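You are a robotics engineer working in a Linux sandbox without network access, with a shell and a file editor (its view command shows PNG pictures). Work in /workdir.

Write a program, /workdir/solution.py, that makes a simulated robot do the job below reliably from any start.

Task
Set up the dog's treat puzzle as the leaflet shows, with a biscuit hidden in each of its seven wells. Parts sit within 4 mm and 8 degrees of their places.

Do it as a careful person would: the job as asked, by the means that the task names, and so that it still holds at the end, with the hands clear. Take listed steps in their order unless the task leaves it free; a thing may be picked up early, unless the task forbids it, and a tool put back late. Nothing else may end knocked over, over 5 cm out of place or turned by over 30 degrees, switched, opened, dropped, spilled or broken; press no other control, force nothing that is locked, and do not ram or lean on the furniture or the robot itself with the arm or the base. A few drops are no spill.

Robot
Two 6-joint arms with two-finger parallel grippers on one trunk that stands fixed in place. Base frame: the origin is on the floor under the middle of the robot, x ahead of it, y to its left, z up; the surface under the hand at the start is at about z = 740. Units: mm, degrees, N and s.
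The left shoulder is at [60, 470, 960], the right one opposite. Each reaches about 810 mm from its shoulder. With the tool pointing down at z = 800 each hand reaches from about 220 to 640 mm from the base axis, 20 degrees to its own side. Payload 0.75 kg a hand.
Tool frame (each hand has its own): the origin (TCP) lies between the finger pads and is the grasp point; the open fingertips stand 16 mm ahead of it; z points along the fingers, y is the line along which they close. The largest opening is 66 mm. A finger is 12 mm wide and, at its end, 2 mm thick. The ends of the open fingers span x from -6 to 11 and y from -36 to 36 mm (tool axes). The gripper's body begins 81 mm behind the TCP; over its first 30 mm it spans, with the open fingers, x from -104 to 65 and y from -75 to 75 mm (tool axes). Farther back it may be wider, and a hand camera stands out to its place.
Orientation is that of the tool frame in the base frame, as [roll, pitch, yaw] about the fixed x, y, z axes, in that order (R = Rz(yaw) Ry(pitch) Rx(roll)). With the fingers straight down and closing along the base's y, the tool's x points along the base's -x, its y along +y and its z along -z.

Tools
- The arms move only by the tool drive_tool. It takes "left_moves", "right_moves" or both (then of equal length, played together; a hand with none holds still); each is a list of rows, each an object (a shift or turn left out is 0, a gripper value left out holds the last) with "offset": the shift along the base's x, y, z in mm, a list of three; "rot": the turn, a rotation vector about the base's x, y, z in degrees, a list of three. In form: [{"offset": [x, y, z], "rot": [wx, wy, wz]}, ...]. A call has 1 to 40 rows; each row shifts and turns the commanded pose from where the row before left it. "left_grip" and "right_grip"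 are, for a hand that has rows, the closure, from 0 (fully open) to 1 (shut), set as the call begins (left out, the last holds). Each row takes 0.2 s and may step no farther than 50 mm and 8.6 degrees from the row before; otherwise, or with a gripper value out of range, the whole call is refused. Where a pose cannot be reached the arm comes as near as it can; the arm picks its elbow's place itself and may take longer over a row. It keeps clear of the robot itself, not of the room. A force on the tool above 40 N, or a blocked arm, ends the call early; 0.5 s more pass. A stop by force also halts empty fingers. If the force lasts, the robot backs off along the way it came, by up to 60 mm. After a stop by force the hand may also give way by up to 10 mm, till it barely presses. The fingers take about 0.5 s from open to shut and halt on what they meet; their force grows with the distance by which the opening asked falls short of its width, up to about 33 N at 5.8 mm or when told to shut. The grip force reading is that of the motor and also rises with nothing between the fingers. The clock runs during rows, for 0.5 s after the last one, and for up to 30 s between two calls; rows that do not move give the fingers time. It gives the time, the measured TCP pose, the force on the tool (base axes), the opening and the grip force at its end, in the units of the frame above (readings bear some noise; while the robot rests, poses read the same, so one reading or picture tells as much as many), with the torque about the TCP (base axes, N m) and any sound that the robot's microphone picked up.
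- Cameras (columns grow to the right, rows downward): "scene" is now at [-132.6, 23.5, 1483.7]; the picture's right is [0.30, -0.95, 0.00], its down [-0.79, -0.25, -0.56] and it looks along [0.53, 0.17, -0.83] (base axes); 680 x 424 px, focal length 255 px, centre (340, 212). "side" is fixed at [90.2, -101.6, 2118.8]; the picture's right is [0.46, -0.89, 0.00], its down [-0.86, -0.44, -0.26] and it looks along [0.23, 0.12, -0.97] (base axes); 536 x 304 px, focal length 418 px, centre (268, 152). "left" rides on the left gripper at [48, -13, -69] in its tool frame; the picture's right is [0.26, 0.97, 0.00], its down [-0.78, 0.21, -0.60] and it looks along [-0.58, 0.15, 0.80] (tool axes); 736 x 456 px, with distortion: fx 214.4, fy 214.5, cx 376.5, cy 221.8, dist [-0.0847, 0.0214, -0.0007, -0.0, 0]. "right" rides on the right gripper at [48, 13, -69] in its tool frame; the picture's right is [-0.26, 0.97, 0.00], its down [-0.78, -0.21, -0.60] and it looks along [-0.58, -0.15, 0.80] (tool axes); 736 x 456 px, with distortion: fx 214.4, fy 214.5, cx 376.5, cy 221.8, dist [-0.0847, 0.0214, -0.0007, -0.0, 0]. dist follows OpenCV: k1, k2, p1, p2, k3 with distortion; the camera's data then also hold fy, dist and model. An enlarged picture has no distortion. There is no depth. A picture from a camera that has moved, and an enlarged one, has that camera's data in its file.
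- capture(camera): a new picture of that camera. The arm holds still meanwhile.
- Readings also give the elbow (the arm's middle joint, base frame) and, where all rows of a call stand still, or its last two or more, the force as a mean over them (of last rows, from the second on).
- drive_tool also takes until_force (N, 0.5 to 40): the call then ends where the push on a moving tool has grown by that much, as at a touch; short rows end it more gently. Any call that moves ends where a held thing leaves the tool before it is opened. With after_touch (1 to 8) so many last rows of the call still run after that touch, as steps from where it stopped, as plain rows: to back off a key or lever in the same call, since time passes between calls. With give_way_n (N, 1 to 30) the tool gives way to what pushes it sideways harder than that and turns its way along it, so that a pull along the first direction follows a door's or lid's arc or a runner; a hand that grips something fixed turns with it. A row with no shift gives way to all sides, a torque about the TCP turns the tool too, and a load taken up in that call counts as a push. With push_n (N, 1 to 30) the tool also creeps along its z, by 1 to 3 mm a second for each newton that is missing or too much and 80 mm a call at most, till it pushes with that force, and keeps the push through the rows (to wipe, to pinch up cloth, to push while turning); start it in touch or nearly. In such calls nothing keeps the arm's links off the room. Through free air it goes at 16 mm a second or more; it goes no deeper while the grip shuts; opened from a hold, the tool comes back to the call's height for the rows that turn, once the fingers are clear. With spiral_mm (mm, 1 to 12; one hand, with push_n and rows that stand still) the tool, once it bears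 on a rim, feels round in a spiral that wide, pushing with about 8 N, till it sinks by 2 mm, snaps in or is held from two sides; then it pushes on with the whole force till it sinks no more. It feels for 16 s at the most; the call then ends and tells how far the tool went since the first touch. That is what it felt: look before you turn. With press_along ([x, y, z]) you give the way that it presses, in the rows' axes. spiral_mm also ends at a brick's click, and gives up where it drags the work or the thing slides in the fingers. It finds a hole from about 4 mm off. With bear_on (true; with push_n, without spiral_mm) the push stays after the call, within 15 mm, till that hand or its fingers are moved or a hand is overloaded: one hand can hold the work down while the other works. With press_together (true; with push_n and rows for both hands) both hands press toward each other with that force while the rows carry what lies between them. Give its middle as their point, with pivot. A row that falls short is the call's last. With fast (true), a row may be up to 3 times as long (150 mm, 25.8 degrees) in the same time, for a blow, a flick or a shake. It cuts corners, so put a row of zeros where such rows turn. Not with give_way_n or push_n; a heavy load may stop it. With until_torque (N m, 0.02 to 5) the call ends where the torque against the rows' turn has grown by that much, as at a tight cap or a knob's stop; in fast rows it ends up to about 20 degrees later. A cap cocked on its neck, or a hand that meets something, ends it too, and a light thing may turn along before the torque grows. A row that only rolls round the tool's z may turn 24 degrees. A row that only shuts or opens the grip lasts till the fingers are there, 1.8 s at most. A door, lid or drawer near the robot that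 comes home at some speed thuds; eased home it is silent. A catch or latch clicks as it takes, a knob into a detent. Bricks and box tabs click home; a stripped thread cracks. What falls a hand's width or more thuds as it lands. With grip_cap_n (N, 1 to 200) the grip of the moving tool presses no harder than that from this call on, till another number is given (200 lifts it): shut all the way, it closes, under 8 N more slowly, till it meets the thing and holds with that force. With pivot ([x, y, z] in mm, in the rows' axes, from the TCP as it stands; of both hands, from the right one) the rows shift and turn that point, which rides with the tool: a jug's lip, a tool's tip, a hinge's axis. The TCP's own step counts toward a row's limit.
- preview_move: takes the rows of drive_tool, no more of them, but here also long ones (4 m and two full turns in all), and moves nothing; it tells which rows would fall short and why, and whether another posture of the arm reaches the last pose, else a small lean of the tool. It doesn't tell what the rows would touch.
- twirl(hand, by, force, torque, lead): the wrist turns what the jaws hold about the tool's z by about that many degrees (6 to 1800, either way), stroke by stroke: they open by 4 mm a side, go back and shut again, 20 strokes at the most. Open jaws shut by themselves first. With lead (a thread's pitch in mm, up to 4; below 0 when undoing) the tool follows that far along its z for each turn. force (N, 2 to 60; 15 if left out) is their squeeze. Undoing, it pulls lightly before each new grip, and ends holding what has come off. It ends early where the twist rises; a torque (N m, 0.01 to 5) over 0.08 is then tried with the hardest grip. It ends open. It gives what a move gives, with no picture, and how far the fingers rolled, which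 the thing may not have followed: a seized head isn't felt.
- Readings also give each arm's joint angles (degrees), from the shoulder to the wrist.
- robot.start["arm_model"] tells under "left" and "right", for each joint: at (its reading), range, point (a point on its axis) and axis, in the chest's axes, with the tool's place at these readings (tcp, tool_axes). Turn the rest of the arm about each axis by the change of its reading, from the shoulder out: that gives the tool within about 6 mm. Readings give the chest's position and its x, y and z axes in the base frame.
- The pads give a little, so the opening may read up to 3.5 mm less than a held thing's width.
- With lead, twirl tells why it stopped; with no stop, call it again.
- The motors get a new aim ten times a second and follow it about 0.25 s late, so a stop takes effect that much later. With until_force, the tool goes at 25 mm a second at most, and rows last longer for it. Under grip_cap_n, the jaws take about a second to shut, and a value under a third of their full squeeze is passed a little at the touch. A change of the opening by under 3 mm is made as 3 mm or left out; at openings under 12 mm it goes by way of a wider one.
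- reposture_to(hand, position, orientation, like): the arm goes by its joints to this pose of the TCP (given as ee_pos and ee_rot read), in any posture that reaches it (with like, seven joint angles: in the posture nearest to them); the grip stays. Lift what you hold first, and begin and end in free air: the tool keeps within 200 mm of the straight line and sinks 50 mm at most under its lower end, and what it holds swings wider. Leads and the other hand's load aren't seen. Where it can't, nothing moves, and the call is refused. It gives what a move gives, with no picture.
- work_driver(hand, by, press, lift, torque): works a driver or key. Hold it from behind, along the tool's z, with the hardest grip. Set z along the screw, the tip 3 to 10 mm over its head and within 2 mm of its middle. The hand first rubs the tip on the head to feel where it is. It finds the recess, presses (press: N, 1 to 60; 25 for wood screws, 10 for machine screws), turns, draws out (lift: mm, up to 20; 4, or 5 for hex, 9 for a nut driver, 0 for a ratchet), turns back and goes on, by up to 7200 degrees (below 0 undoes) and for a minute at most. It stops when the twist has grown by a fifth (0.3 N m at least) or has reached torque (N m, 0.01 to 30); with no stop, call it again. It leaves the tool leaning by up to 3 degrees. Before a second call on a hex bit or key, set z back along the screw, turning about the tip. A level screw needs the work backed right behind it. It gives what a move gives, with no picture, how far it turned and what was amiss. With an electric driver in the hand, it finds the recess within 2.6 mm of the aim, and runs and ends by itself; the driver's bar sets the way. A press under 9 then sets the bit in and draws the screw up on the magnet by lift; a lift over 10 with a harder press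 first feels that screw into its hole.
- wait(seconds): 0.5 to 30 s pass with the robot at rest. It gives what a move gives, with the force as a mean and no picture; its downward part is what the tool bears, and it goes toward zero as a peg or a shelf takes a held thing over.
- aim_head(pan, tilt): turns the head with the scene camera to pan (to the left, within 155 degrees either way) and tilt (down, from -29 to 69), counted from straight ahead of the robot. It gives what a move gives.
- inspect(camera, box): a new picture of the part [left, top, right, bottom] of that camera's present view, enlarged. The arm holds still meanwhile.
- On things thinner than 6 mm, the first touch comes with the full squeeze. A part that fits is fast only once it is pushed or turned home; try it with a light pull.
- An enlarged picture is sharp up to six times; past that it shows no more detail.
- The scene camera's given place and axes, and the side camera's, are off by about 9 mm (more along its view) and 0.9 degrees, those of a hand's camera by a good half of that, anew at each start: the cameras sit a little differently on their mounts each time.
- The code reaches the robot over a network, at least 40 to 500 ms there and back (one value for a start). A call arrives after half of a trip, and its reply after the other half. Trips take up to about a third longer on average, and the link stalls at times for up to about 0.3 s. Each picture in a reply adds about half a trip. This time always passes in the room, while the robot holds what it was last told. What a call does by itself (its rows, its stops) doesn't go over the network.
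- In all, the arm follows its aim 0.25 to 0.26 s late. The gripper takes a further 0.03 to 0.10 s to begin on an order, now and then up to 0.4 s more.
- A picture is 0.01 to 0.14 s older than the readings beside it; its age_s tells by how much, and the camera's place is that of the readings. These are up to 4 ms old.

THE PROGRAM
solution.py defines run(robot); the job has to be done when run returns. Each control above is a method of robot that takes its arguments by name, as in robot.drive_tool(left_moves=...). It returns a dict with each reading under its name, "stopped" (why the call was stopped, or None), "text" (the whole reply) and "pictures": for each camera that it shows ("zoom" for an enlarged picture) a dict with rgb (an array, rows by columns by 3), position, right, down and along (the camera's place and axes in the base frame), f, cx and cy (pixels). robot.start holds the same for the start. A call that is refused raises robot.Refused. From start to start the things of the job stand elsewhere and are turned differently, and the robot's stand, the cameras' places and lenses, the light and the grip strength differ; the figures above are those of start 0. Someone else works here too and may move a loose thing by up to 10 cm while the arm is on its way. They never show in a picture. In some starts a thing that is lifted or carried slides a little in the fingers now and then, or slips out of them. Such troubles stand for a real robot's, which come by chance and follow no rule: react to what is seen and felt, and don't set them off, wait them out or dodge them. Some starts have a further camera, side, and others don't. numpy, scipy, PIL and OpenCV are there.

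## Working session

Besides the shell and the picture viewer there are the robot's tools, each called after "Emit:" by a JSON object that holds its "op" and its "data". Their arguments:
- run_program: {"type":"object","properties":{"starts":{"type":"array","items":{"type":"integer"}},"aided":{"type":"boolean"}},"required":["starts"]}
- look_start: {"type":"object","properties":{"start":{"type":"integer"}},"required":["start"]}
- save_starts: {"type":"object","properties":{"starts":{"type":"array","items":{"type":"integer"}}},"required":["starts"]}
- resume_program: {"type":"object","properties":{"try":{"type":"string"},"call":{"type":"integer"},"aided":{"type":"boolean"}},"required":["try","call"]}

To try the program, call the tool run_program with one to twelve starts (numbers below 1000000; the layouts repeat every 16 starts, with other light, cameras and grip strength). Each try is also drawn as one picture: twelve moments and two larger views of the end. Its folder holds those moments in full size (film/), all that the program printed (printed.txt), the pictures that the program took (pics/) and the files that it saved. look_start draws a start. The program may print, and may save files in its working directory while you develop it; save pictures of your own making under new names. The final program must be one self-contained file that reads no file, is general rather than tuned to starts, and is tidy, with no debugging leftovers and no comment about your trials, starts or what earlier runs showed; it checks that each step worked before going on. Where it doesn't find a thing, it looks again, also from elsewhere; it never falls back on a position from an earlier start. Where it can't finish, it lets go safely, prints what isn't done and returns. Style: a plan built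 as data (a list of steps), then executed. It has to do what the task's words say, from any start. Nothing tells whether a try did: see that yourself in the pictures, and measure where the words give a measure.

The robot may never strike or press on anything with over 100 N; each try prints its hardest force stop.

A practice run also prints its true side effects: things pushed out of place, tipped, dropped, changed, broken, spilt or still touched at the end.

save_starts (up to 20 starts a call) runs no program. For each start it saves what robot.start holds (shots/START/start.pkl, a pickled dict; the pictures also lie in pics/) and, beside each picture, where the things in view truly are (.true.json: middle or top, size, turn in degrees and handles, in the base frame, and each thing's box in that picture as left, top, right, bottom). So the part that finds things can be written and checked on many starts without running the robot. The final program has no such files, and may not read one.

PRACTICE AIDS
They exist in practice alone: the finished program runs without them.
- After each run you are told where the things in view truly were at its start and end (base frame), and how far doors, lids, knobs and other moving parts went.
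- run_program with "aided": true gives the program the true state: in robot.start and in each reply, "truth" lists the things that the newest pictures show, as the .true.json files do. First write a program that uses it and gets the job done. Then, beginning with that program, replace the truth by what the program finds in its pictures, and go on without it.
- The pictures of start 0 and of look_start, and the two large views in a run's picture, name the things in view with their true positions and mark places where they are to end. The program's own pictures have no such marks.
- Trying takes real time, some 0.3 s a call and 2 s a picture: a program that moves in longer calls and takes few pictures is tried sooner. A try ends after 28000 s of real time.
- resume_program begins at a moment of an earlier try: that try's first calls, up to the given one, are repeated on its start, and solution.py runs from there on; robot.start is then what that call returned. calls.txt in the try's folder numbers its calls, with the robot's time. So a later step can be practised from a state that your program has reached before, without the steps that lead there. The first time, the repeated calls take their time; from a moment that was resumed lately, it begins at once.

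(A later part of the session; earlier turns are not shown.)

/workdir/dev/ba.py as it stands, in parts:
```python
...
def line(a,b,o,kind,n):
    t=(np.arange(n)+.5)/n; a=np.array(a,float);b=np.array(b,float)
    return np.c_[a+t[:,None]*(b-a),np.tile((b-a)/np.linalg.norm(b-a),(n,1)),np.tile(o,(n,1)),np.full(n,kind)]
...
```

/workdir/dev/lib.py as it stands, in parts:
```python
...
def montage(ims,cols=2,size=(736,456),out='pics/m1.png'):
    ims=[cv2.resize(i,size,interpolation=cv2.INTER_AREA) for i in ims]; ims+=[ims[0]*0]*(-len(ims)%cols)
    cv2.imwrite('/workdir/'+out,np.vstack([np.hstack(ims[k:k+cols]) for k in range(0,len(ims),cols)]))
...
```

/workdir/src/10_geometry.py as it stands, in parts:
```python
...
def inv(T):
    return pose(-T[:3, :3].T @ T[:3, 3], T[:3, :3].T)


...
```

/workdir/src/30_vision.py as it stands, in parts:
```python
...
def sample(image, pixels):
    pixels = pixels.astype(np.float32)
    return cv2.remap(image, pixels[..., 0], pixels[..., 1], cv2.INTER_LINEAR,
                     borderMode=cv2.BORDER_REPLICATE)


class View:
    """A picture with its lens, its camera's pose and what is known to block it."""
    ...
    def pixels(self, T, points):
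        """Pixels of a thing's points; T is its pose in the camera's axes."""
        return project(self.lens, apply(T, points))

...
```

```bash
cd /workdir; cat src/30_vision.py src/40_arm.py
```

```text
# ---------------------------------------------------------------- fitting shapes to pictures


def project(lens, points):
    """Pixels of points given in the camera's axes."""
    depth = np.maximum(points[..., 2], 1e-3)
    x, y = points[..., 0] / depth, points[..., 1] / depth
    if lens.get("dist") is not None:
        k1, k2, p1, p2, k3 = lens["dist"]
        r2 = np.minimum(x * x + y * y, 9.0)
        gain = 1 + r2 * (k1 + r2 * (k2 + r2 * k3))
        x, y = (x * gain + 2 * p1 * x * y + p2 * (r2 + 2 * x * x),
                y * gain + 2 * p2 * x * y + p1 * (r2 + 2 * y * y))
    pixels = np.stack([lens["f"] * x + lens["cx"], lens.get("fy", lens["f"]) * y + lens["cy"]], -1)
    return np.clip(pixels - 0.5, -1e4, 1e4)


def sample(image, pixels):
    pixels = pixels.astype(np.float32)
    return cv2.remap(image, pixels[..., 0], pixels[..., 1], cv2.INTER_LINEAR,
                     borderMode=cv2.BORDER_REPLICATE)


class View:
    """A picture with its lens, its camera's pose and what is known to block it."""

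    def __init__(self, picture):
        self.lens = picture
        self.rgb = picture["rgb"]
        self.size = np.array(self.rgb.shape[1::-1])
        axes = np.array([picture["right"], picture["down"], picture["along"]]).T
        self.camera = pose(picture["position"], Rotation.from_matrix(axes).as_matrix())
        smooth = cv2.GaussianBlur(self.rgb.astype(np.float32), (0, 0), 0.8)
        r, g, b = np.log(smooth + 12).transpose(2, 0, 1)
        self.grey = smooth.mean(2)
        self.light = (self.grey + 12) / (cv2.GaussianBlur(self.grey, (0, 0), 7) + 12)
        self.tint = np.dstack([(r - b) / 1.4, (2 * g - r - b) / 2.4])
        self.blocked = np.zeros(self.light.shape, bool)

    def pixels(self, T, points):
        """Pixels of a thing's points; T is its pose in the camera's axes."""
        return project(self.lens, apply(T, points))

    def inside(self, pixels, margin=3):
        return ((pixels > margin) & (pixels < self.size - 1 - margin)).all(-1)

    def silhouette(self, T, solids, grow=0):
        mask = np.zeros(self.light.shape, np.uint8)
        for solid in solids:
            points = apply(T, solid)
            points = points[points[:, 2] > 4]
            if len(points) < 3:
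                continue
            corners = points[cv2.convexHull(np.float32(points[:, :2] / points[:, 2:]), returnPoints=False)[:, 0]]
            steps = np.linspace(0, 1, 6, endpoint=False)[:, None]
            rim = corners[:, None] + steps * (np.roll(corners, -1, 0) - corners)[:, None]
            polygon = np.round(project(self.lens, rim.reshape(-1, 3))).astype(np.int32)
            cv2.fillPoly(mask, [polygon], 1)
        return grown(mask, grow)


def grown(mask, pixels):
    """The mask grown by so many pixels, or shrunk if they are below 0."""
    size = 2 * abs(int(round(pixels))) + 1
    change = cv2.dilate if pixels > 0 else cv2.erode
    return change(mask.astype(np.uint8), cv2.getStructuringElement(cv2.MORPH_ELLIPSE, (size, size))) > 0


@dataclass
class Fit:
    pose: np.ndarray    # of the thing, in the camera's axes
    cov: np.ndarray
    match: float        # share of the edges in sight that were found
    count: int          # edge points in sight


class Tracker:
    """Fits a shape's edges to a view. Each edge names a cue: a picture that is higher on its inner side."""

    BINS = 12

    def __init__(self, view, shape, cues, blocked=None):
        self.view, self.shape = view, shape
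        self.cues = [np.float32(c) for c in cues]
        self.blocked = view.blocked if blocked is None else view.blocked | blocked

    def edges(self, T):
        """The edge points in sight, with their pixels and outward normals."""
        edges = self.shape.edges(inv(T)[:3, 3])
        pixels, normals = self.normals(T, edges)
        keep = self.view.inside(pixels) & (apply(T, edges[:, :3])[:, 2] > 10)
        keep[keep] = ~self.blocked[pixels[keep, 1].astype(int), pixels[keep, 0].astype(int)]
        return edges[keep], pixels[keep], normals[keep]

    def normals(self, T, edges):
        pixels = self.view.pixels(T, edges[:, :3])
        along = unit(self.view.pixels(T, edges[:, :3] + 0.2 * edges[:, 3:6]) - pixels)
        return pixels, np.c_[-along[:, 1], along[:, 0]]

    def steps(self, edges, pixels, normals, window):
        """For each edge point: how far along its normal the likeliest step lies, and how clear it is."""
        s = np.arange(-2.5 * window - 1, 2.5 * window + 1.01, 0.5)
        drop = np.zeros((len(edges), len(s) - 2), np.float32)
        along = np.c_[normals[:, 1], -normals[:, 0]]
        for k, cue in enumerate(self.cues):
            mine = edges[:, 6] == k
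            for side in (-1.5, 0, 1.5) if mine.any() else ():
                line = sample(cue, (pixels + side * along)[mine, None] + normals[mine, None] * s[:, None])
                drop[mine] += (line[:, :-2] - line[:, 2:]) / 3
        s, mid = s[2:-2], drop[:, 1:-1]
        peak = (mid >= drop[:, :-2]) & (mid > drop[:, 2:]) & (mid > 0.012)
        merit = np.where(peak, np.sqrt(np.clip(mid, 0, 0.15)) * np.exp(-0.5 * (s / window) ** 2), 0)
        rows, j = np.arange(len(edges)), merit.argmax(1)
        a, b, c = drop[rows, j], drop[rows, j + 1], drop[rows, j + 2]
        offsets = s[j] + np.clip(0.25 * (a - c) / np.minimum(a - 2 * b + c, -1e-9), -0.5, 0.5)
        return offsets, np.where(merit.max(1) > 0, np.clip(b / 0.05, 0, 1), 0)

    def refine(self, T, guess, cov, windows=(3, 2, 1.5, 1, 1)):
        """Robust Gauss-Newton from T, with a prior of that covariance round the guess."""
        prior = np.linalg.inv(cov)
        nudges = np.diag([1e-4] * 3 + [1e-2] * 3)
        for window in windows:
            edges, pixels, normals = self.edges(T)
            if len(edges) < 12:
                return Fit(T, cov, 0.0, 0)
            offsets, clear = self.steps(edges, pixels, normals, window)
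            J = np.array([((self.view.pixels(T @ motion(d), edges[:, :3]) - pixels) * normals).sum(1) / d.sum()
                          for d in nudges]).T
            away, x = motion_of(inv(guess) @ T), np.zeros(6)
            for scale in (1.0, 0.6, 0.4, 0.4):
                w = clear / (1 + ((offsets - J @ x) / (scale * window)) ** 2) / (1.5 * window) ** 2
                information = (J.T * w) @ J + prior
                x = np.linalg.solve(information, (J.T * w) @ offsets - prior @ away)
            T = T @ motion(x)
        found = clear * np.exp(-0.5 * ((offsets - J @ x) / (0.9 * window)) ** 2)
        return Fit(T, np.linalg.inv(information), float(found.mean()), len(edges))

    def fields(self, box, shrink):
        """Thin edges of each cue within the box, sorted by direction."""
        fields = []
        for cue in self.cues:
            cue = cv2.resize(cue[box], None, fx=1 / shrink, fy=1 / shrink, interpolation=cv2.INTER_AREA)
            gx, gy = (-cv2.Sobel(cue, cv2.CV_32F, *order) / 8 for order in ((1, 0), (0, 1)))
            size = np.hypot(gx, gy) + 1e-9
            grid, step = np.dstack(np.mgrid[:cue.shape[0], :cue.shape[1]][::-1]), np.dstack([gx, gy]) / size[..., None]
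            ridge = (size >= sample(size, grid + step)) & (size > sample(size, grid - step))
            strength = ridge * np.clip((size - 0.008) / 0.04, 0, 1)
            turn = np.arctan2(gy, gx) / (2 * np.pi) * self.BINS
            fields += [np.float32(strength * np.clip(1.5 - abs(wrap(turn - k, self.BINS)), 0, 1))
                       for k in range(self.BINS)]
        return fields

    def search(self, guess, cov, tries=1500, keep=4):
        """A coarse search over the prior, narrowing round the best poses; they are then refined."""
        rng = np.random.default_rng(0)
        edges, pixels, normals = self.edges(guess)
        if len(edges) < 12:
            return Fit(guess, cov, 0.0, 0)
        edges = edges[rng.permutation(len(edges))[:220]]
        pixels, normals = self.normals(guess, edges)
        root = np.linalg.cholesky(cov)

        def cast(z):
            x = z @ root.T
            R = guess[:3, :3] @ Rotation.from_rotvec(x[:, :3]).as_matrix()
            return project(self.view.lens, edges[:, :3] @ R.transpose(0, 2, 1) + apply(guess, x[:, 3:])[:, None])

        z = rng.normal(size=(tries, 6))
        reach = np.median(np.linalg.norm(cast(z[:100]) - pixels, axis=2))
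        low = np.clip(pixels.min(0) - 3 * reach - 8, 0, None).astype(int)
        high = np.minimum(pixels.max(0) + 3 * reach + 8, self.view.size).astype(int)
        shrink = 2 if reach > 8 else 1
        fields = self.fields(np.s_[low[1]:high[1], low[0]:high[0]], shrink)
        layer = (edges[:, 6] * self.BINS + np.round(
            np.arctan2(normals[:, 1], normals[:, 0]) / (2 * np.pi) * self.BINS) % self.BINS).astype(int)
        for level, width in enumerate((0.5, 0.35, 0.25, 0.17, 0.11, 0.07)):
            if level % 2 == 0:
                blur = max(0.6 * width * reach / shrink, 1.0)
                near = np.array([np.minimum(cv2.GaussianBlur(f, (0, 0), blur) * 2.5 * blur, 1) for f in fields])
                near[:, [0, -1]] = near[:, :, [0, -1]] = 0
            at = np.clip(((cast(z) + 0.5 - low) / shrink).astype(int), 0, np.array(near.shape[:0:-1]) - 1)
            merit = near[layer, at[..., 1], at[..., 0]].mean(1) - 0.003 * (z * z).sum(1)
            ranked = z[np.argsort(-merit)]
            best = distinct(ranked[:400], 1.6 * width + 0.3, 30 - 4 * level)
            z = np.r_[best, best[rng.integers(len(best), size=tries)] + 0.8 * width * rng.normal(size=(tries, 6))]
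        fits = [self.refine(guess @ motion(root @ b), guess, cov) for b in best[:keep]]
        return max(fits, key=lambda fit: fit.match)


def distinct(ranked, apart, count):
    """The first few rows that lie apart from all those before them."""
    kept = []
    while len(ranked) and len(kept) < count:
        kept.append(ranked[0])
        ranked = ranked[np.linalg.norm(ranked - ranked[0], axis=1) > apart]
    return np.array(kept)


# ---------------------------------------------------------------- the arms

SHOULDERS = {"left": np.array([60.0, 470, 960]), "right": np.array([60.0, -470, 960])}
UPPER_ARM, UPPER_ARM_BEND, FOREARM, HAND_LENGTH = 305.9, 11.31, 300.0, 199.8
JOINT_LOW = np.array([-170, -95, 14, -120, 12, -165])
JOINT_HIGH = np.array([170, 68, 165, 120, 120, 165])
FULL_GAP = 66.0


def tool_axes(azimuth, tilt):
    """Fingers down, their tips then swung out by the tilt towards the azimuth; camera underneath."""
    return rot_z(azimuth) @ rot_y(180 - tilt)


def forward(side, q):
    R = rot_z(q[0])
    p = SHOULDERS[side] + R @ rot_y(q[1] + UPPER_ARM_BEND)[:, 2] * UPPER_ARM
    R = R @ rot_y(q[1] + q[2])
    p = p + R[:, 2] * FOREARM
    R = R @ rot_z(q[3]) @ rot_y(q[4]) @ rot_z(q[5])
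    return pose(p + R[:, 2] * HAND_LENGTH, R)


def wrist_of(T):
    return T[:3, 3] - T[:3, 2] * HAND_LENGTH


def stretch(side, T):
    return norm(wrist_of(T) - SHOULDERS[side])


def joints(side, T):
    """Joint angles with the elbow up; beyond reach, those of the straight arm."""
    w = wrist_of(T) - SHOULDERS[side]
    waist = np.arctan2(w[1], w[0]) / DEG
    elbow = np.arccos(np.clip((w @ w - UPPER_ARM ** 2 - FOREARM ** 2) / (2 * UPPER_ARM * FOREARM), -1, 1))
    shoulder = np.arctan2(np.hypot(*w[:2]), w[2]) - np.arctan2(FOREARM * np.sin(elbow), UPPER_ARM + FOREARM * np.cos(elbow))
    M = (rot_z(waist) @ rot_y((shoulder + elbow) / DEG)).T @ T[:3, :3]
    wrist = np.array([np.arctan2(M[1, 2], M[0, 2]), np.arccos(np.clip(M[2, 2], -1, 1)), np.arctan2(M[2, 1], -M[2, 0])])
    return np.r_[waist, shoulder / DEG - UPPER_ARM_BEND, elbow / DEG + UPPER_ARM_BEND, wrist / DEG]


def between(A, B, share):
    """The pose part of the way from A to B, the wrist going straight."""
    turn = Rotation.from_matrix(B[:3, :3] @ A[:3, :3].T).as_rotvec()
    R = Rotation.from_rotvec(turn * share).as_matrix() @ A[:3, :3]
    return pose(wrist_of(A) + share * (wrist_of(B) - wrist_of(A)) + R[:, 2] * HAND_LENGTH, R)


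def difference(goal, now):
    """Shift (mm) and turn (degrees) from one pose to another, in base axes."""
    return np.r_[goal[:3, 3] - now[:3, 3], Rotation.from_matrix(goal[:3, :3] @ now[:3, :3].T).as_rotvec(degrees=True)]


class Arm:
    """One arm, in the poses that its motors read. It takes up its joints' slack when it corrects."""

    def __init__(self, robot, side):
        self.robot, self.side = robot, side
        self.note(robot.start)
        self.aim = self.now.copy()
        self.taken_up = np.zeros(6)     # where each joint stands in its slack, from -1 to 1

    def note(self, reply):
        self.reply = reply
        turn = Rotation.from_euler("xyz", reply[self.side + "_ee_rot"], degrees=True)
        self.now = pose(reply[self.side + "_ee_pos"], turn.as_matrix())
        self.gap = reply[self.side + "_finger_gap"]

    def slack(self):
        """Half the dead band of each joint, in degrees; the shoulder's grows with its load."""
        lever = np.hypot(*(wrist_of(self.now) - SHOULDERS[self.side])[:2])
        return np.array([0.15, 0.45 + lever / 800, 0.35, 0.12, 0.12, 0.12])

    def drive(self, waypoints=(), step=35.0, pause=0, gap=None, **options):
        """Sends the aim through the waypoints. Tells whether the call ran to its end."""
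        path = [self.aim]
        for waypoint in waypoints:
            start, d = path[-1], difference(waypoint, path[-1])
            count = int(np.ceil(max(norm(d[:3]) / step, norm(wrist_of(waypoint) - wrist_of(start)) / 45, norm(d[3:]) / 7, 1)))
            path += [between(start, waypoint, k / count) for k in range(1, count + 1)]
        path += [path[-1]] * max(pause, 2 - len(path))
        if gap is not None:
            options[self.side + "_grip"] = float(np.clip(1 - gap / FULL_GAP, 0, 1))
        for first in range(0, len(path) - 1, 40):
            part, before = path[first:first + 41], self.now
            rows = [difference(b, a) for a, b in zip(part, part[1:])]
            rows = [{"offset": row[:3].tolist(), "rot": row[3:].tolist()} for row in rows]
            self.note(self.robot.drive_tool(**{self.side + "_moves": rows}, **options))
            self.aim = part[-1]
            angles = np.array([joints(self.side, T) for T in part])
            for change in np.diff(angles, axis=0):
                self.taken_up = np.clip(self.taken_up + change / self.slack(), -1, 1)
            if self.reply["stopped"] or "out of reach" in self.reply["text"]:
                self.aim = self.now.copy()
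                return False
        return True

    def nudge(self, goal, step=10.0, **options):
        """One move to a goal nearby. Small errors are left to the wrist, whose joints stick least."""
        q = joints(self.side, self.now)
        change = joints(self.side, goal) - q
        here = forward(self.side, q + change)
        J = np.array([difference(forward(self.side, q + change + d * 0.01), here) / 0.01 for d in np.eye(6)]).T
        J *= np.array([1, 1, 0.5, 0.6, 0.6, 1.5])[:, None]
        reverses = (1 - np.sign(change) * self.taken_up) / 2
        hold = np.abs(change) < np.array([0.12, 0.2, 0.2, 0, 0, 0]) * (0.5 + reverses)
        if hold.any():
            change[~hold] += np.linalg.lstsq(J[:, ~hold], J[:, hold] @ change[hold], rcond=None)[0]
            change[hold] = 0
        extra = np.where(np.abs(change) > 0.04, self.slack() * (np.sign(change) - self.taken_up), 0)
        aim = joints(self.side, self.aim)
        done = self.drive([self.aim @ inv(forward(self.side, aim)) @ forward(self.side, aim + change + extra)], step, **options)
        moved = joints(self.side, self.now) - q
        stuck = (np.abs(change) > 0.08) & (moved * np.sign(change) < 0.3 * np.abs(change))
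        self.taken_up = np.where(stuck, 0.8 * np.sign(change), self.taken_up)
        return done

    def settle(self, goal, within=(0.6, 1.5, 1.0), tries=6):
        """Nudges till the pose is within so much of the goal: sideways, in height (mm) and in turn (degrees)."""
        for left in range(tries, -1, -1):
            d = difference(goal, self.now)
            if (np.array([norm(d[:2]), abs(d[2]), norm(d[3:])]) <= within).all():
                return True
            if not left or not self.nudge(goal):
                return False
```

```bash
cd /workdir; cat dev/lib.py dev/exp2.py dev/kinerr.py dev/kinerr2.py; sed -n 1,200p dev/ba.py; cat dev/ba2.py
```

```text
import glob,pickle,json,sys,os,time
for _f in sorted(glob.glob('/workdir/src/*.py')): exec(compile(open(_f).read(),_f,'exec'))
np.set_printoptions(precision=2,suppress=True,linewidth=170)
def loadpic(path):
    c=json.load(open(path+'.json')); c['rgb']=cv2.imread(path+'.png')[...,::-1].copy(); return c
def overlay(tr,T,im=None,col=(0,0,255)):
    im=tr.view.rgb[...,::-1].copy() if im is None else im
    for u in tr.edges(T)[1]: cv2.circle(im,tuple(np.round(u).astype(int)),1,col,-1)
    return im
def montage(ims,cols=2,size=(736,456),out='pics/m1.png'):
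    ims=[cv2.resize(i,size,interpolation=cv2.INTER_AREA) for i in ims]; ims+=[ims[0]*0]*(-len(ims)%cols)
    cv2.imwrite('/workdir/'+out,np.vstack([np.hstack(ims[k:k+cols]) for k in range(0,len(ims),cols)]))
def truth(s):
    th={}
    for f in glob.glob(f'/workdir/shots/{s%16}/pics/*.true.json'):
        for t in json.load(open(f))['things']: th[(t['name'],tuple(t['centre']))]=t
    return list(th.values())
def true_board(s):
    t=[t for t in truth(s) if 'board' in t['name']][0]; return pose(t['centre'][:2]+[740],rot_z(t['yaw']))
def read_pose(r,h): return pose(r[h+'_ee_pos'],Rotation.from_euler('xyz',r[h+'_ee_rot'],degrees=True).as_matrix())
import pickle
def run(robot):
    A={h:Arm(robot,h) for h in SHOULDERS}; log=[]; ctl=[]
    def pic(cam,box=None,tag='',**kw):
        r=robot.capture(camera=cam) if box is None else robot.inspect(camera=cam,box=[int(b) for b in box])
        p=list(r['pictures'].values())[0]; a=A.get(cam)
        log.append(dict(tag=tag,cam=cam,pic=p,now=a and a.now,gap=a and a.gap,aim=a and a.aim,up=a and a.taken_up.copy(),box=box,**kw)); return p
    park={h:pose([260,520*s,1020],tool_axes(0,0)) for h,s in(('left',1),('right',-1))}
    for h in A: A[h].drive([park[h]])
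    robot.aim_head(pan=0,tilt=50); v=View(pic('scene',tag='wide'))
    tr={}
    for t in robot.start['truth']: tr[(t['name'],tuple(t['centre']))]=t
    tr=list(tr.values()); b=[t for t in tr if 'board' in t['name']][0]; B=pose(b['centre'][:2]+[740],rot_z(b['yaw']))
    for y in(-400,0,400):
        px=v.pixels(inv(v.camera),[[x,b['centre'][1]+y+dy,760] for x in(b['centre'][0]-220,b['centre'][0]+340) for dy in(-230,230)]); c=(px.min(0)+px.max(0))/2; w=max(np.ptp(px[:,0]),np.ptp(px[:,1])*1.6)/2
        pic('scene',[c[0]-w,c[1]-w/1.6,c[0]+w,c[1]+w/1.6],'survey')
    def reach(h,X,daz=0,tilt=0):
        d=X-SHOULDERS[h]; az=np.arctan2(d[1],d[0])/DEG+daz
        for t in range(tilt,41,2):
            T=pose(X,tool_axes(az,t))
            if stretch(h,T)<590: return T
    def go(a,T):
        hi=lambda P:shifted(P,[0,0,max(0,880-P[2,3])]+unit((SHOULDERS[a.side]-P[:3,3])*[1,1,0])*20)
        a.drive([hi(a.aim),hi(T),T])
    def fine(a,T,n=5):
        e=[difference(T,a.now)]
        for i in range(n):
            q0=joints(a.side,a.now);c0=joints(a.side,a.aim);u=a.taken_up.copy(); a.nudge(T); e.append(difference(T,a.now)); ctl.append(('j',a.side,q0,c0,u,joints(a.side,a.now),joints(a.side,a.aim),joints(a.side,T)))
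        ctl.append(('e',a.side,np.array(e),T))
    rng=np.random.default_rng(1)
    for h,a in A.items():
        s=1 if h=='left' else -1; lens=robot.start['pictures'][h]; mount=inv(Arm(robot,h).now)@View(lens).camera
        def zoom(X,half,tag,**kw):
            d=apply(inv(a.now@mount),X); u=project(lens,d); w=np.clip(half*lens['f']/d[2],62,250)
            c=np.clip(u,[w,w*.62],[736-w,456-w*.62]); pic(h,[c[0]-w,c[1]-w*.62,c[0]+w,c[1]+w*.62],tag,**kw)
        a.drive([pose([330,300*s,900],tool_axes(-30*s,-25))],pause=2)
        for g in(66,30,0):
            a.drive(gap=g,pause=4); pic(h,tag='finger')
        a.drive(gap=66,pause=3)
        for u,vv,z,daz,tilt in((-100,-60,110,0,0),(-100,-60,110,70,0),(-100,-60,110,-70,0),(-80,-43,75,0,25),(-30,46,80,0,10),(20,-43,75,0,10),(-96,46,80,25,0)):
            T=reach(h,apply(B,[u*s,vv,z]),daz,tilt)
            if T is None: continue
            go(a,T); fine(a,T); pic(h,tag='board')
            if z==75:
                pic(h,[136,0,616,298],'boardz'); T=shifted(T,[0,0,-10]); fine(a,T,3)
        names=['blue','red','yellow','bone','green','orange'] if h=='left' else ['biscuit']*3+['orange','green']
        todo=list(tr)
        for n in names:
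            c=[t for t in todo if n in t['name'] and reach(h,np.array(t['centre'][:2]+[t['foot_top_z'][1]+40.])) is not None]
            if not c: continue
            t=max(c,key=lambda t:t['tilt']); todo.remove(t); X=np.array(t['centre'][:2]+[t['foot_top_z'][1]+40.]); T=reach(h,X,0,int(rng.choice([0,0,20])))
            go(a,T); a.settle(T); pic(h,tag='partw',thing=t); zoom(t['centre'],t['size'][0]*.9+40,'part',thing=t)
        go(a,park[h])
    pickle.dump((log,ctl,robot.start),open('log.pkl','wb'))
from lib import *
import ba
OUT={}
for s in(9,10,11,13,14,15,20,21):
    log,ctl,st=pickle.load(open(f'runs/006_start{s}/log.pkl','rb')); B=true_board(s); R=[]
    for l in log:
        if l['tag']=='board':
            h=l['cam']; v=View(l['pic']); v.blocked=ba.fingermask(l['pic'],h,None)>0; bd=Board(); tr=Tracker(v,bd,bd.cues(v)); G=inv(v.camera)@B
            f=tr.search(G,spread(3,6,inv(B)@l['now']),tries=3000); R.append(dict(h=h,now=l['now'],fit=f,mount=inv(l['now'])@v.camera,up=l['up'])); wide=l['pic']
        if l['tag']=='boardz':
            v=View(l['pic']); v.blocked=ba.fingermask(l['pic'],h,wide)>0; f2=Tracker(v,bd,bd.cues(v)).refine(f.pose,f.pose,spread(2,5)); R[-1]['z']=f2; R[-1]['dz']=motion_of(inv(R[-1]['now']@R[-1]['mount'])@v.camera)
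    OUT[s]=R; print(s,[round(r['fit'].match,2) for r in R])
    print('   zoom-wide',[ (np.round(motion_of(r['fit'].pose@inv(r['z'].pose))*[57,57,57,1,1,1],1)).tolist() for r in R if 'z' in r][::2])
pickle.dump({s:[{k:(vars(v) if isinstance(v,Fit) else v) for k,v in r.items()} for r in R] for s,R in OUT.items()},open('dev/kin.pkl','wb'))
from lib import *
from scipy.optimize import least_squares
OUT=pickle.load(open('dev/kin.pkl','rb'))
def true_tool(h,T,x,mode):
    q=joints(h,T); d=x[:6].copy()
    if mode: 
        lev=np.hypot(*(T[:3,3]-SHOULDERS[h])[:2])/600; d[1]+=x[6]*(lev-.9); d[2]+=x[7]*(np.sin((q[1]+q[2])*DEG)-.9); d[4]+=x[8]*np.hypot(*T[:2,2])
    return forward(h,q+d)
for mode in(0,1):
  for s,R in OUT.items():
    R=[r for r in R if r['fit']['match']>.55]; B0=true_board(s)
    def res(x,pr=True):
        B=B0@motion(np.r_[0,0,x[0]*DEG,x[1],x[2],0]); out=[]
        for r in R:
            y=x[3:18] if r['h']=='left' else x[18:]
            C=true_tool(r['h'],r['now'],y,mode)@r['mount']@motion(np.r_[y[9:12]*DEG,y[12:15]]); M=inv(r['mount'])
            out.append(difference(B@inv(r['fit']['pose'])@M,C@M)*[1,1,1,3,3,3])
        P=[1,1,1,4,4,4,1,1,3,.5,.5,.5,4,4,4]
        return np.r_[np.concatenate(out),x/np.r_[.3,.3,.3,P,P]*.5] if pr else np.array(out)/[1,1,1,3,3,3]
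    x=least_squares(res,np.zeros(33)).x; e=res(x,0); print(s,'rms',np.sqrt((e**2).mean(0)),'\n    L',x[3:18].round(1),'\n    R',x[18:].round(1)) if mode else print(s,np.sqrt((e**2).mean(0)))
import numpy as np,cv2,pickle,json,glob,sys
from scipy.optimize import least_squares
from scipy.spatial.transform import Rotation as Rot
from scipy.sparse import lil_matrix
np.set_printoptions(precision=2,suppress=True,linewidth=160)
G0=dict(H=25.,v0=-43.,wi=29.,wo=39.,ui=108.5,ui2=108.5,uo=120.,hw=7.,hl=11.,li=22.5,ul=52.,rw=14.5,dw=2.,rc=16.5,fl=18.,v1=46.,ro=28.,ri=25.,ri2=23.,hr=7.,dr=2.,pt=54.,pr=64.,ua=-27.,W=130.,D=88.)
def line(a,b,o,kind,n):
    t=(np.arange(n)+.5)/n; a=np.array(a,float);b=np.array(b,float)
    return np.c_[a+t[:,None]*(b-a),np.tile((b-a)/np.linalg.norm(b-a),(n,1)),np.tile(o,(n,1)),np.full(n,kind)]
def circ(c,r,sg,kind,n):
    t=(np.arange(n)+.5)/n*2*np.pi; e=np.c_[np.cos(t),np.sin(t),0*t]
    return np.c_[c+r*e,-e[:,1],e[:,0],0*t,sg*e,np.full(n,kind)]
def model(g):
    globals().update(g); E=[]
    for s in(1,-1):
        E+=[line([-130,s*D,H],[130,s*D,H],[0,s,0],1,60),line([s*130,-D,H],[s*130,D,H],[s,0,0],1,40)]
        E+=[line([-uo,v0+s*wo,H+hl],[ul,v0+s*wo,H+hl],[0,s,0],0,50),line([-uo,v0+s*li,H+hl],[ul,v0+s*li,H+hl],[0,-s,0],0,50)]
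        E+=[line([ul,v0+s*li,H+hl],[ul,v0+s*wo,H+hl],[1,0,0],0,8),line([-uo,v0+s*li,H+hl],[-uo,v0+s*wo,H+hl],[-1,0,0],0,6)]
        E+=[line([ul,v0+s*wo,H+hw],[uo,v0+s*wo,H+hw],[0,s,0],0,24),line([ul,v0+s*wi,H+hw],[ui,v0+s*wi,H+hw],[0,-s,0],0,24)]
    E+=[line([uo,v0-wo,H+hw],[uo,v0+wo,H+hw],[1,0,0],0,24),line([ui,v0-wi,H+hw],[ui,v0+wi,H+hw],[-1,0,0],0,24)]
    E+=[line([-uo,v0-li,H+hw],[-uo,v0+li,H+hw],[-1,0,0],0,14),line([-ui2,v0-li,H+hw],[-ui2,v0+li,H+hw],[1,0,0],0,14)]
    E+=[line([-130,-D,0],[130,-D,0],[0,-1,0],3,20)]
    for c in [(ua+k*pt,v0) for k in(-1,0,1)]+[(k*pr,v1) for k in(-1.5,-.5,.5,1.5)]:
        E+=[circ([*c,H-dw],rw,-1,0,32),circ([*c,H-fl],rw,1,2,20)]
    for k in(-1.5,-.5,.5,1.5):
        E+=[circ([k*pr,v1,H+hr],ro,1,0,48),circ([k*pr,v1,H+hr],ri,-1,0,40),circ([k*pr,v1,H+hr-dr],ri2,-1,0,40)]
    return np.vstack(E)
def height(g,x,y):
    globals().update(g); z=np.where((abs(x)<130)&(abs(y)<D),H,0.); dy=abs(y-v0)
    z=np.where((abs(x)<uo)&(dy<wo)&~((abs(x)<ui)&(dy<wi)),H+hw,z)
    z=np.where((x>-uo)&(x<ul)&(dy<wo)&(dy>li),H+hl,z)
    r1=np.hypot(x-(np.clip(np.round(x/pr-.5),-2,1)+.5)*pr,y-v1); r0=np.hypot(x-ua-np.clip(np.round((x-ua)/pt),-1,1)*pt,y-v0); r=np.minimum(r0,r1)
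    z=np.where(r<rc,H-dw*(rc-r)/(rc-rw),z); z=np.where(r<rw,H-fl,z)
    return np.where((r1<ro)&(r1>ri2),H+hr-dr*np.clip((ri-r1)/(ri-ri2),0,1),z)
def visible(g,E,p):
    d=p-E[:,:3]; d/=np.linalg.norm(d,axis=1)[:,None]; s=np.r_[np.arange(1.5,30,1.),np.arange(30,110,2.5)]
    X=E[:,None,:3]+d[:,None]*s[:,None]
    return (height(g,X[...,0],X[...,1])<X[...,2]+0.3).all(1)
def proj(c,A,p,X):
    d=(X-p)@A; z=np.maximum(d[:,2:],1e-3); x=d[:,:2]/z
    if 'dist' in c:
        k1,k2,p1,p2,k3=c['dist']; r2=np.minimum((x*x).sum(1),9); a,b=x.T
        x=x*(1+k1*r2+k2*r2*r2)[:,None]+np.c_[2*p1*a*b+p2*(r2+2*a*a),p1*(r2+2*b*b)+2*p2*a*b]
    return x*[c['f'],c.get('fy',c['f'])]+[c['cx']-.5,c['cy']-.5]
def feats(c,hand):
    im=cv2.GaussianBlur(c['rgb'].astype(np.float32),(0,0),0.8); L=np.log(im.mean(2)+12); C=np.log((im[...,2]+12)/(im[...,0]+12))
    return L,C
def fingermask(c,h,cam):
    M=cv2.imread(f'dev/fm_{h}.png',0); Hh,Ww=c['rgb'].shape[:2]
    if 'dist' in c: return M
    v,u=np.mgrid[:Hh,:Ww]; X=np.c_[(u.ravel()-c['cx'])/c['f'],(v.ravel()-c['cy'])/c['f'],np.ones(u.size)]
    q=proj(cam,np.eye(3),np.zeros(3),X).reshape(Hh,Ww,2).astype(np.float32)
    return cv2.remap(M,q[...,0],q[...,1],cv2.INTER_NEAREST)
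def match(v,E,win):
    c,A,p=v['c'],v['A'],v['p']; uv=proj(c,A,p,E[:,:3]); t=proj(c,A,p,E[:,:3]+.2*E[:,3:6])-uv; t/=np.linalg.norm(t,axis=1)[:,None]+1e-9
    n=np.c_[-t[:,1],t[:,0]]; n*=np.sign((n*(uv-proj(c,A,p,E[:,:3]-.2*E[:,6:9]))).sum(1))[:,None]
    Hh,Ww=v['L'].shape; ok=v['vis']&(uv[:,0]>3)&(uv[:,0]<Ww-4)&(uv[:,1]>3)&(uv[:,1]<Hh-4)&(((E[:,:3]-p)@A[:,2])>10)
    i=np.nonzero(ok)[0]
    if v['M'] is not None: i=i[v['M'][uv[i,1].astype(int),uv[i,0].astype(int)]==0]
    s=np.arange(-win*2.5-1,win*2.5+1.01,.5); r=0
    for k in(-1.5,0,1.5):
        q=(uv[i,None]+n[i,None]*s[:,None]+k*t[i,None]).astype(np.float32)
        a=cv2.remap(v['L'],q[...,0],q[...,1],cv2.INTER_LINEAR,borderMode=1); b=cv2.remap(v['C'],q[...,0],q[...,1],cv2.INTER_LINEAR,borderMode=1)
        a=a[:,:-2]-a[:,2:]; b=b[:,:-2]-b[:,2:]; kind=E[i,9:10]
        r=r+np.where(kind==1,np.maximum(abs(a),b),np.where(kind==3,-a,a))/3
    s=s[1:-1]; pk=(r[:,1:-1]>=r[:,:-2])&(r[:,1:-1]>r[:,2:])&(r[:,1:-1]>.012)
    sc=np.where(pk,np.sqrt(np.clip(r[:,1:-1],0,.15))*np.exp(-.5*(s[1:-1]/win)**2),0); j=sc.argmax(1)+1; k=np.arange(len(i)); good=sc.max(1)>0
    a,b,cc=r[k,j-1],r[k,j],r[k,j+1]; off=s[j]+.25*(a-cc)/np.minimum(a-2*b+cc,-1e-9)
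    return i[good],(uv[i]+n[i]*off[:,None])[good],n[i][good],np.sqrt(np.clip(b[good]/.06,0,1))
def upd(v,x): return Rot.from_rotvec(x[:3]).as_matrix()@v['A'],v['p']+x[3:]
def fit(v,E,wins):
    for w in wins:
        i,q,n,wt=match(v,E,w)
        f=lambda x:np.r_[wt*((proj(v['c'],*upd(v,x),E[i,:3])-q)*n).sum(1),x[:3]*w*20,x[3:]*w/8]
        s=least_squares(f,np.zeros(6),loss='cauchy',f_scale=w*.4,x_scale=[.01]*3+[1]*3,max_nfev=8); v['A'],v['p']=upd(v,s.x)
    i,q,n,wt=match(v,E,1.); r=((proj(v['c'],v['A'],v['p'],E[i,:3])-q)*n).sum(1)
    return (wt*np.exp(-.5*(r/.8)**2)).sum()
def draw(v,E,sc=1):
    im=cv2.resize(v['c']['rgb'][...,::-1].copy(),None,fx=sc,fy=sc); uv=proj(v['c'],v['A'],v['p'],E[v['vis'],:3])
    for u in uv:
        if abs(u).max()<3000: cv2.circle(im,tuple(np.round((u+.5)*sc-.5).astype(int)),1,(0,0,255),-1)
    return im
def mkview(c,T,M=None):
    Rb=Rot.from_euler('z',T[2],degrees=True).as_matrix(); t=np.array([T[0],T[1],740.])
    v=dict(c=c,A=Rb.T@np.array([c['right'],c['down'],c['along']]).T,p=Rb.T@(np.array(c['position'])-t),M=M); v['A0'],v['p0']=v['A'],v['p']
    v['L'],v['C']=feats(c,0); return v
def search(v,g,E,n,ang,pos,wins):
    rng=np.random.default_rng(0); best=None; A0,p0=v['A'],v['p']; v['vis']=visible(g,E,p0)
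    for k in range(n):
        v['A'],v['p']=A0,p0; v['A'],v['p']=upd(v,rng.normal(size=6)*np.r_[[np.radians(ang)]*3,[pos]*3]*(k>0))
        try: s=fit(v,E,wins)
        except Exception as e: continue
        if best is None or s>best[0]: best=(s,v['A'],v['p'])
    v['A'],v['p']=best[1:]; return best[0]
from lib import *
import ba
from scipy.optimize import least_squares
class B:
    def __init__(s,g): s.set(g)
    def set(s,g):
        s.g=g; E=ba.model(g); s.raw=E; sg=np.sign(np.cross(E[:,6:9],E[:,3:6])[:,2]); kind=E[:,9]
        s.E=np.c_[E[:,:3],E[:,3:6]*(sg*np.where(kind==3,-1,1))[:,None],(kind==1)*1.,np.arange(len(E))]; s.cache=None
    def edges(s,eye):
        if s.cache is None or norm(eye-s.cache[0])>3: s.cache=(eye,ba.visible(s.g,s.raw,eye))
        return s.E[s.cache[1]]
def cues(v): return [v.light,-v.tint[...,0]]
if __name__=='__main__':
    g=dict(ba.G0);V=[]
    for s in [0,1,2,3,4,5,6,7,16,17]:
        v=View(loadpic(f'runs/003_start{s}/pics/005_zoom')); tr=Tracker(v,B(g),cues(v)); G=inv(v.camera)@true_board(s)
        t=time.time(); f=tr.search(G,spread(1,[14,14,14])); print(s,round(f.match,2),f.count,(v.camera@f.pose)[:3,3]-true_board(s)[:3,3],round(time.time()-t,2)); V.append([tr,f.pose,G])
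    L=pickle.load(open('runs/005_start7/log.pkl','rb'))
    for k in range(8,26,2):
        h=L[k]['cam']; v=View(L[k]['pic']); v.blocked=ba.fingermask(L[k]['pic'],h,None)>0; tr=Tracker(v,B(g),cues(v)); G=inv(v.camera)@true_board(7)
        t=time.time(); f=tr.search(G,spread(3,6,inv(true_board(7))@read_pose(L[k]['last'],h)),tries=3000); t=time.time()-t; V.append([tr,f.pose,G])
        w=View(L[k+1]['pic']); w.blocked=ba.fingermask(L[k+1]['pic'],h,L[k]['pic'])>0; t2=Tracker(w,B(g),cues(w)); f2=t2.refine(f.pose,f.pose,spread(2,5)); V.append([t2,f2.pose,G])
        print(h,round(f.match,2),f.count,round(f2.match,2),motion_of(inv(f.pose)@G)[:3]/DEG,inv(f.pose)[:3,3]-inv(G)[:3,3],inv(f2.pose)[:3,3]-inv(f.pose)[:3,3],round(t,2))
    keys=[k for k in g if k not in('W','D')]
    for it,win in enumerate((2.5,2,1.5,1.2,1,1,1)):
        M=[]
        for tr,T,G in V:
            e,px,n=tr.edges(T); o,c=tr.steps(e,px,n,win); M.append((e[:,7].astype(int),px+n*o[:,None],n,np.sqrt(c)))
        def res(x):
            E=ba.model({**g,**dict(zip(keys,x))}); out=[]
            for i,((tr,T,G),(idx,q,n,c)) in enumerate(zip(V,M)):
                out.append(c*((tr.view.pixels(T@motion(x[len(keys)+6*i:][:6]),E[idx,:3])-q)*n).sum(1))
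            return np.concatenate(out)
        x=np.r_[[g[k] for k in keys],np.zeros(6*len(V))]; r0=res(x); J=np.array([(res(x+d*1e-4)-r0)/1e-4 for d in np.eye(len(x))]).T; d=0*x
        for _ in range(5):
            w=1/(1+((r0+J@d)/(.4*win))**2); d=-np.linalg.solve((J.T*w)@J+np.eye(len(x))*1e-2,(J.T*w)@r0)
        x=x+d; g.update(zip(keys,x))
        for i,v in enumerate(V): v[1]=v[1]@motion(x[len(keys)+6*i:][:6]); v[0].shape.set(g)
    print({k:round(float(v),2) for k,v in g.items()})
    print([round(tr.refine(T,T,spread(2,5),(1,)).match,2) for tr,T,G in V])
    print([np.round(inv(V[k+1][1])[:3,3]-inv(V[k][1])[:3,3],1).tolist() for k in range(10,28,2)])
    montage([overlay(*V[i][:2]) for i in(0,14,19,21)])
```

View /workdir/start0/pics/000_scene.png

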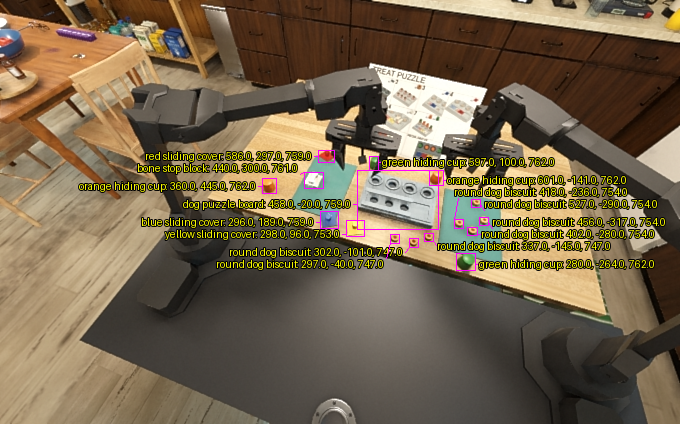

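View /workdir/start0/pics/000_right.png

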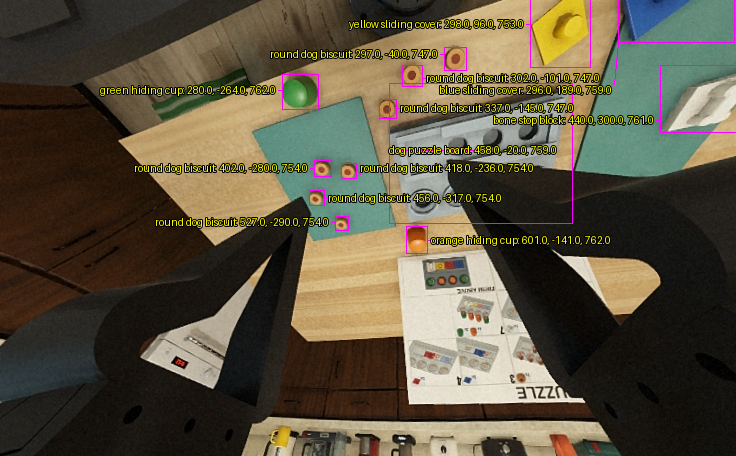

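```bash
cd /workdir; cat > dev/t1.py <<'E'
from lib import *
log,ctl,st=pickle.load(open('runs/006_start9/log.pkl','rb'))
F=[l for l in log if l['tag']=='finger']
print([(l['cam'],l['gap']) for l in F])
def gam(im): return (255*(im/255.)**0.5).astype(np.uint8)
montage([gam(F[i]['pic']['rgb'][...,::-1]) for i in (0,3,1,4,2,5)])
E
python3 dev/t1.py
```

```text
[('left', 66.0), ('left', 30.0), ('left', 0.0), ('right', 66.0), ('right', 30.0), ('right', 0.0)]
```

View /workdir/pics/m1.png

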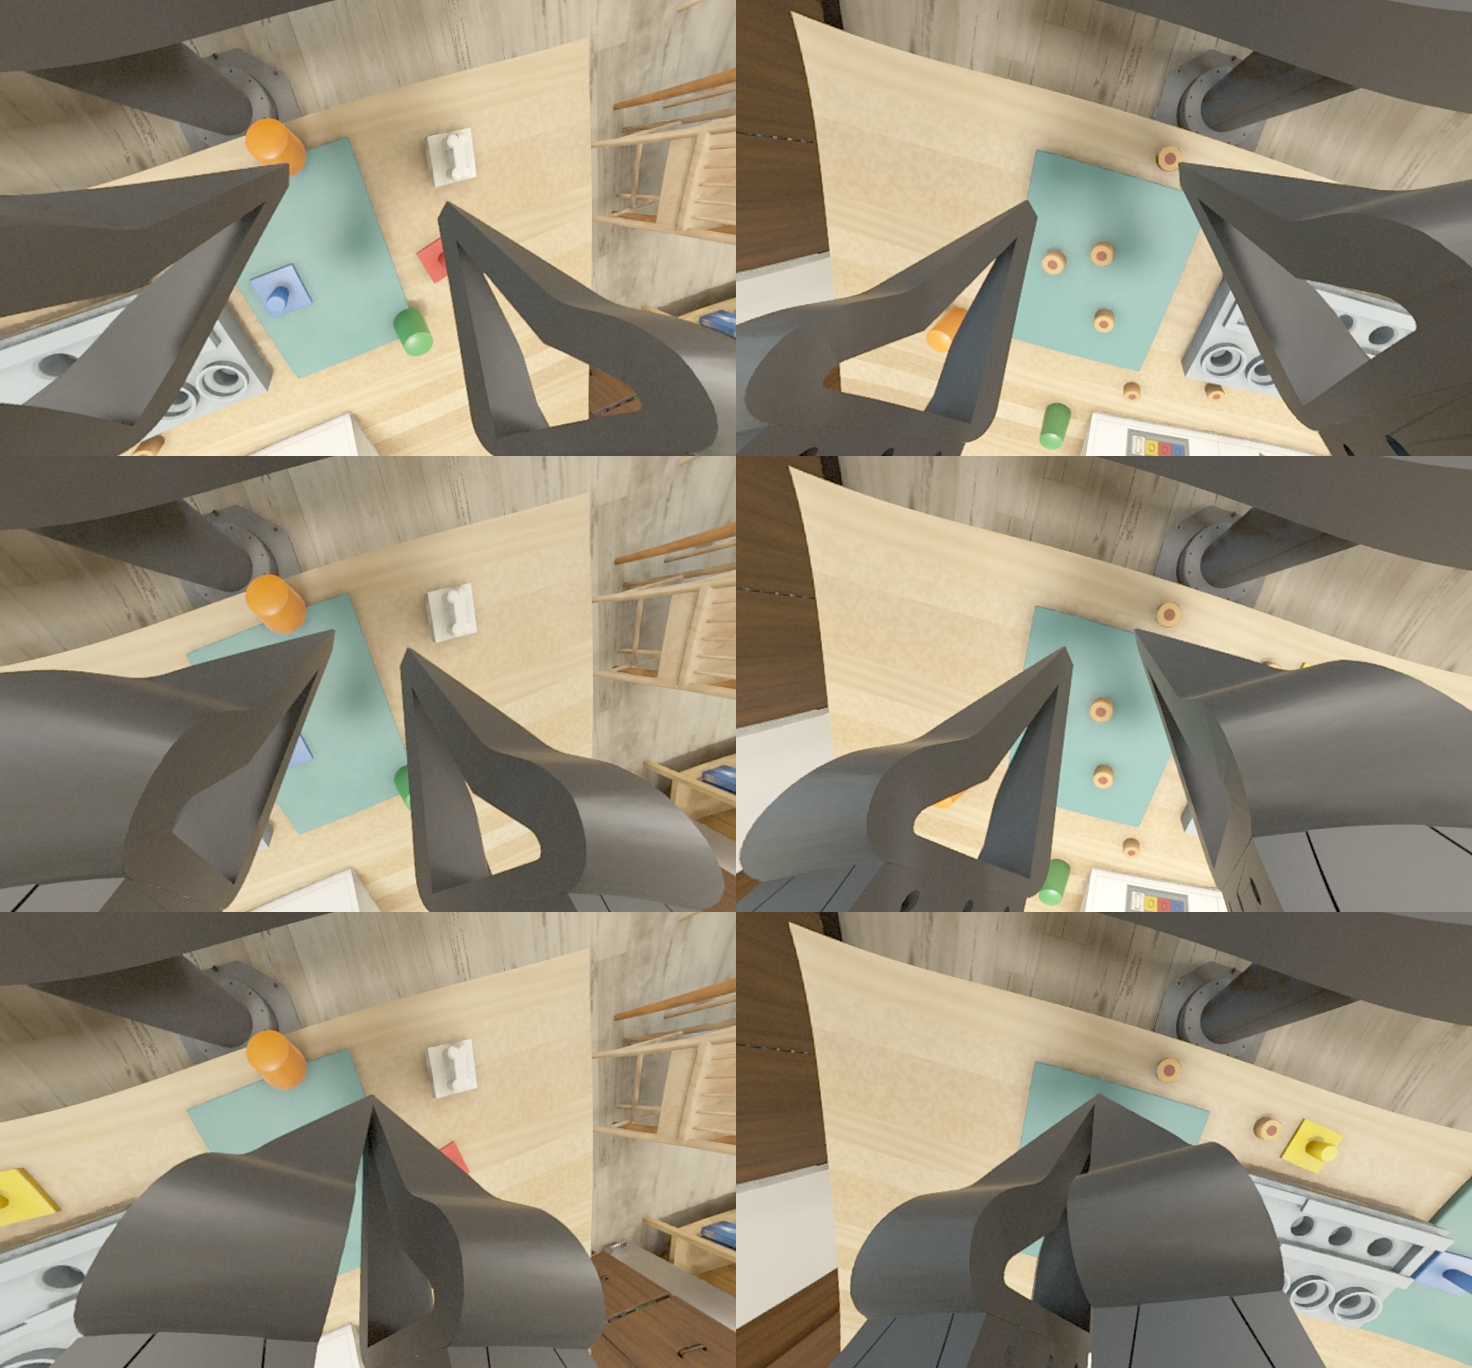

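```bash
cd /workdir; cat > dev/t1.py <<'E'
from lib import *
ims=[]
for s in (9,13):
  log,ctl,st=pickle.load(open(f'runs/006_start{s}/log.pkl','rb'))
  F=[l for l in log if l['tag']=='finger']
  def gam(im): return (255*(im/255.)**0.45).astype(np.uint8)
  for l in (F[0],F[1],F[3],F[4]):
    v=View(l['pic']); M=inv(l['now'])@v.camera; sg=1 if l['cam']=='left' else -1
    x,z=np.meshgrid(np.arange(-35,45,.22),np.arange(-85,25,.22))
    px=v.pixels(inv(M),np.dstack([x,0*x+sg*l['gap']/2,z]))
    im=gam(sample(v.rgb[...,::-1].copy(),px))
    for a in range(-30,45,10): cv2.line(im,(int((a+35)/.22),0),(int((a+35)/.22),600),(0,0,255) if a==0 else (0,200,0),1)
    for a in range(-80,25,10): cv2.line(im,(0,int((a+85)/.22)),(600,int((a+85)/.22)),(0,0,255) if a==0 else (0,200,0),1)
    ims.append(im); print(M[:3,3],l['pic']['f'])
montage(ims,4,(364,500))
E
python3 dev/t1.py
```

```text
[ 47.82 -11.26 -69.76] 214.4
[ 47.84 -11.17 -69.51] 214.4
[ 48.17  12.65 -69.51] 214.4
[ 48.04  12.75 -69.44] 214.4
[ 47.05 -11.69 -70.09] 214.4
[ 46.86 -11.67 -70.05] 214.4
[ 47.91  12.84 -69.45] 214.4
[ 47.84  12.7  -69.38] 214.4
```

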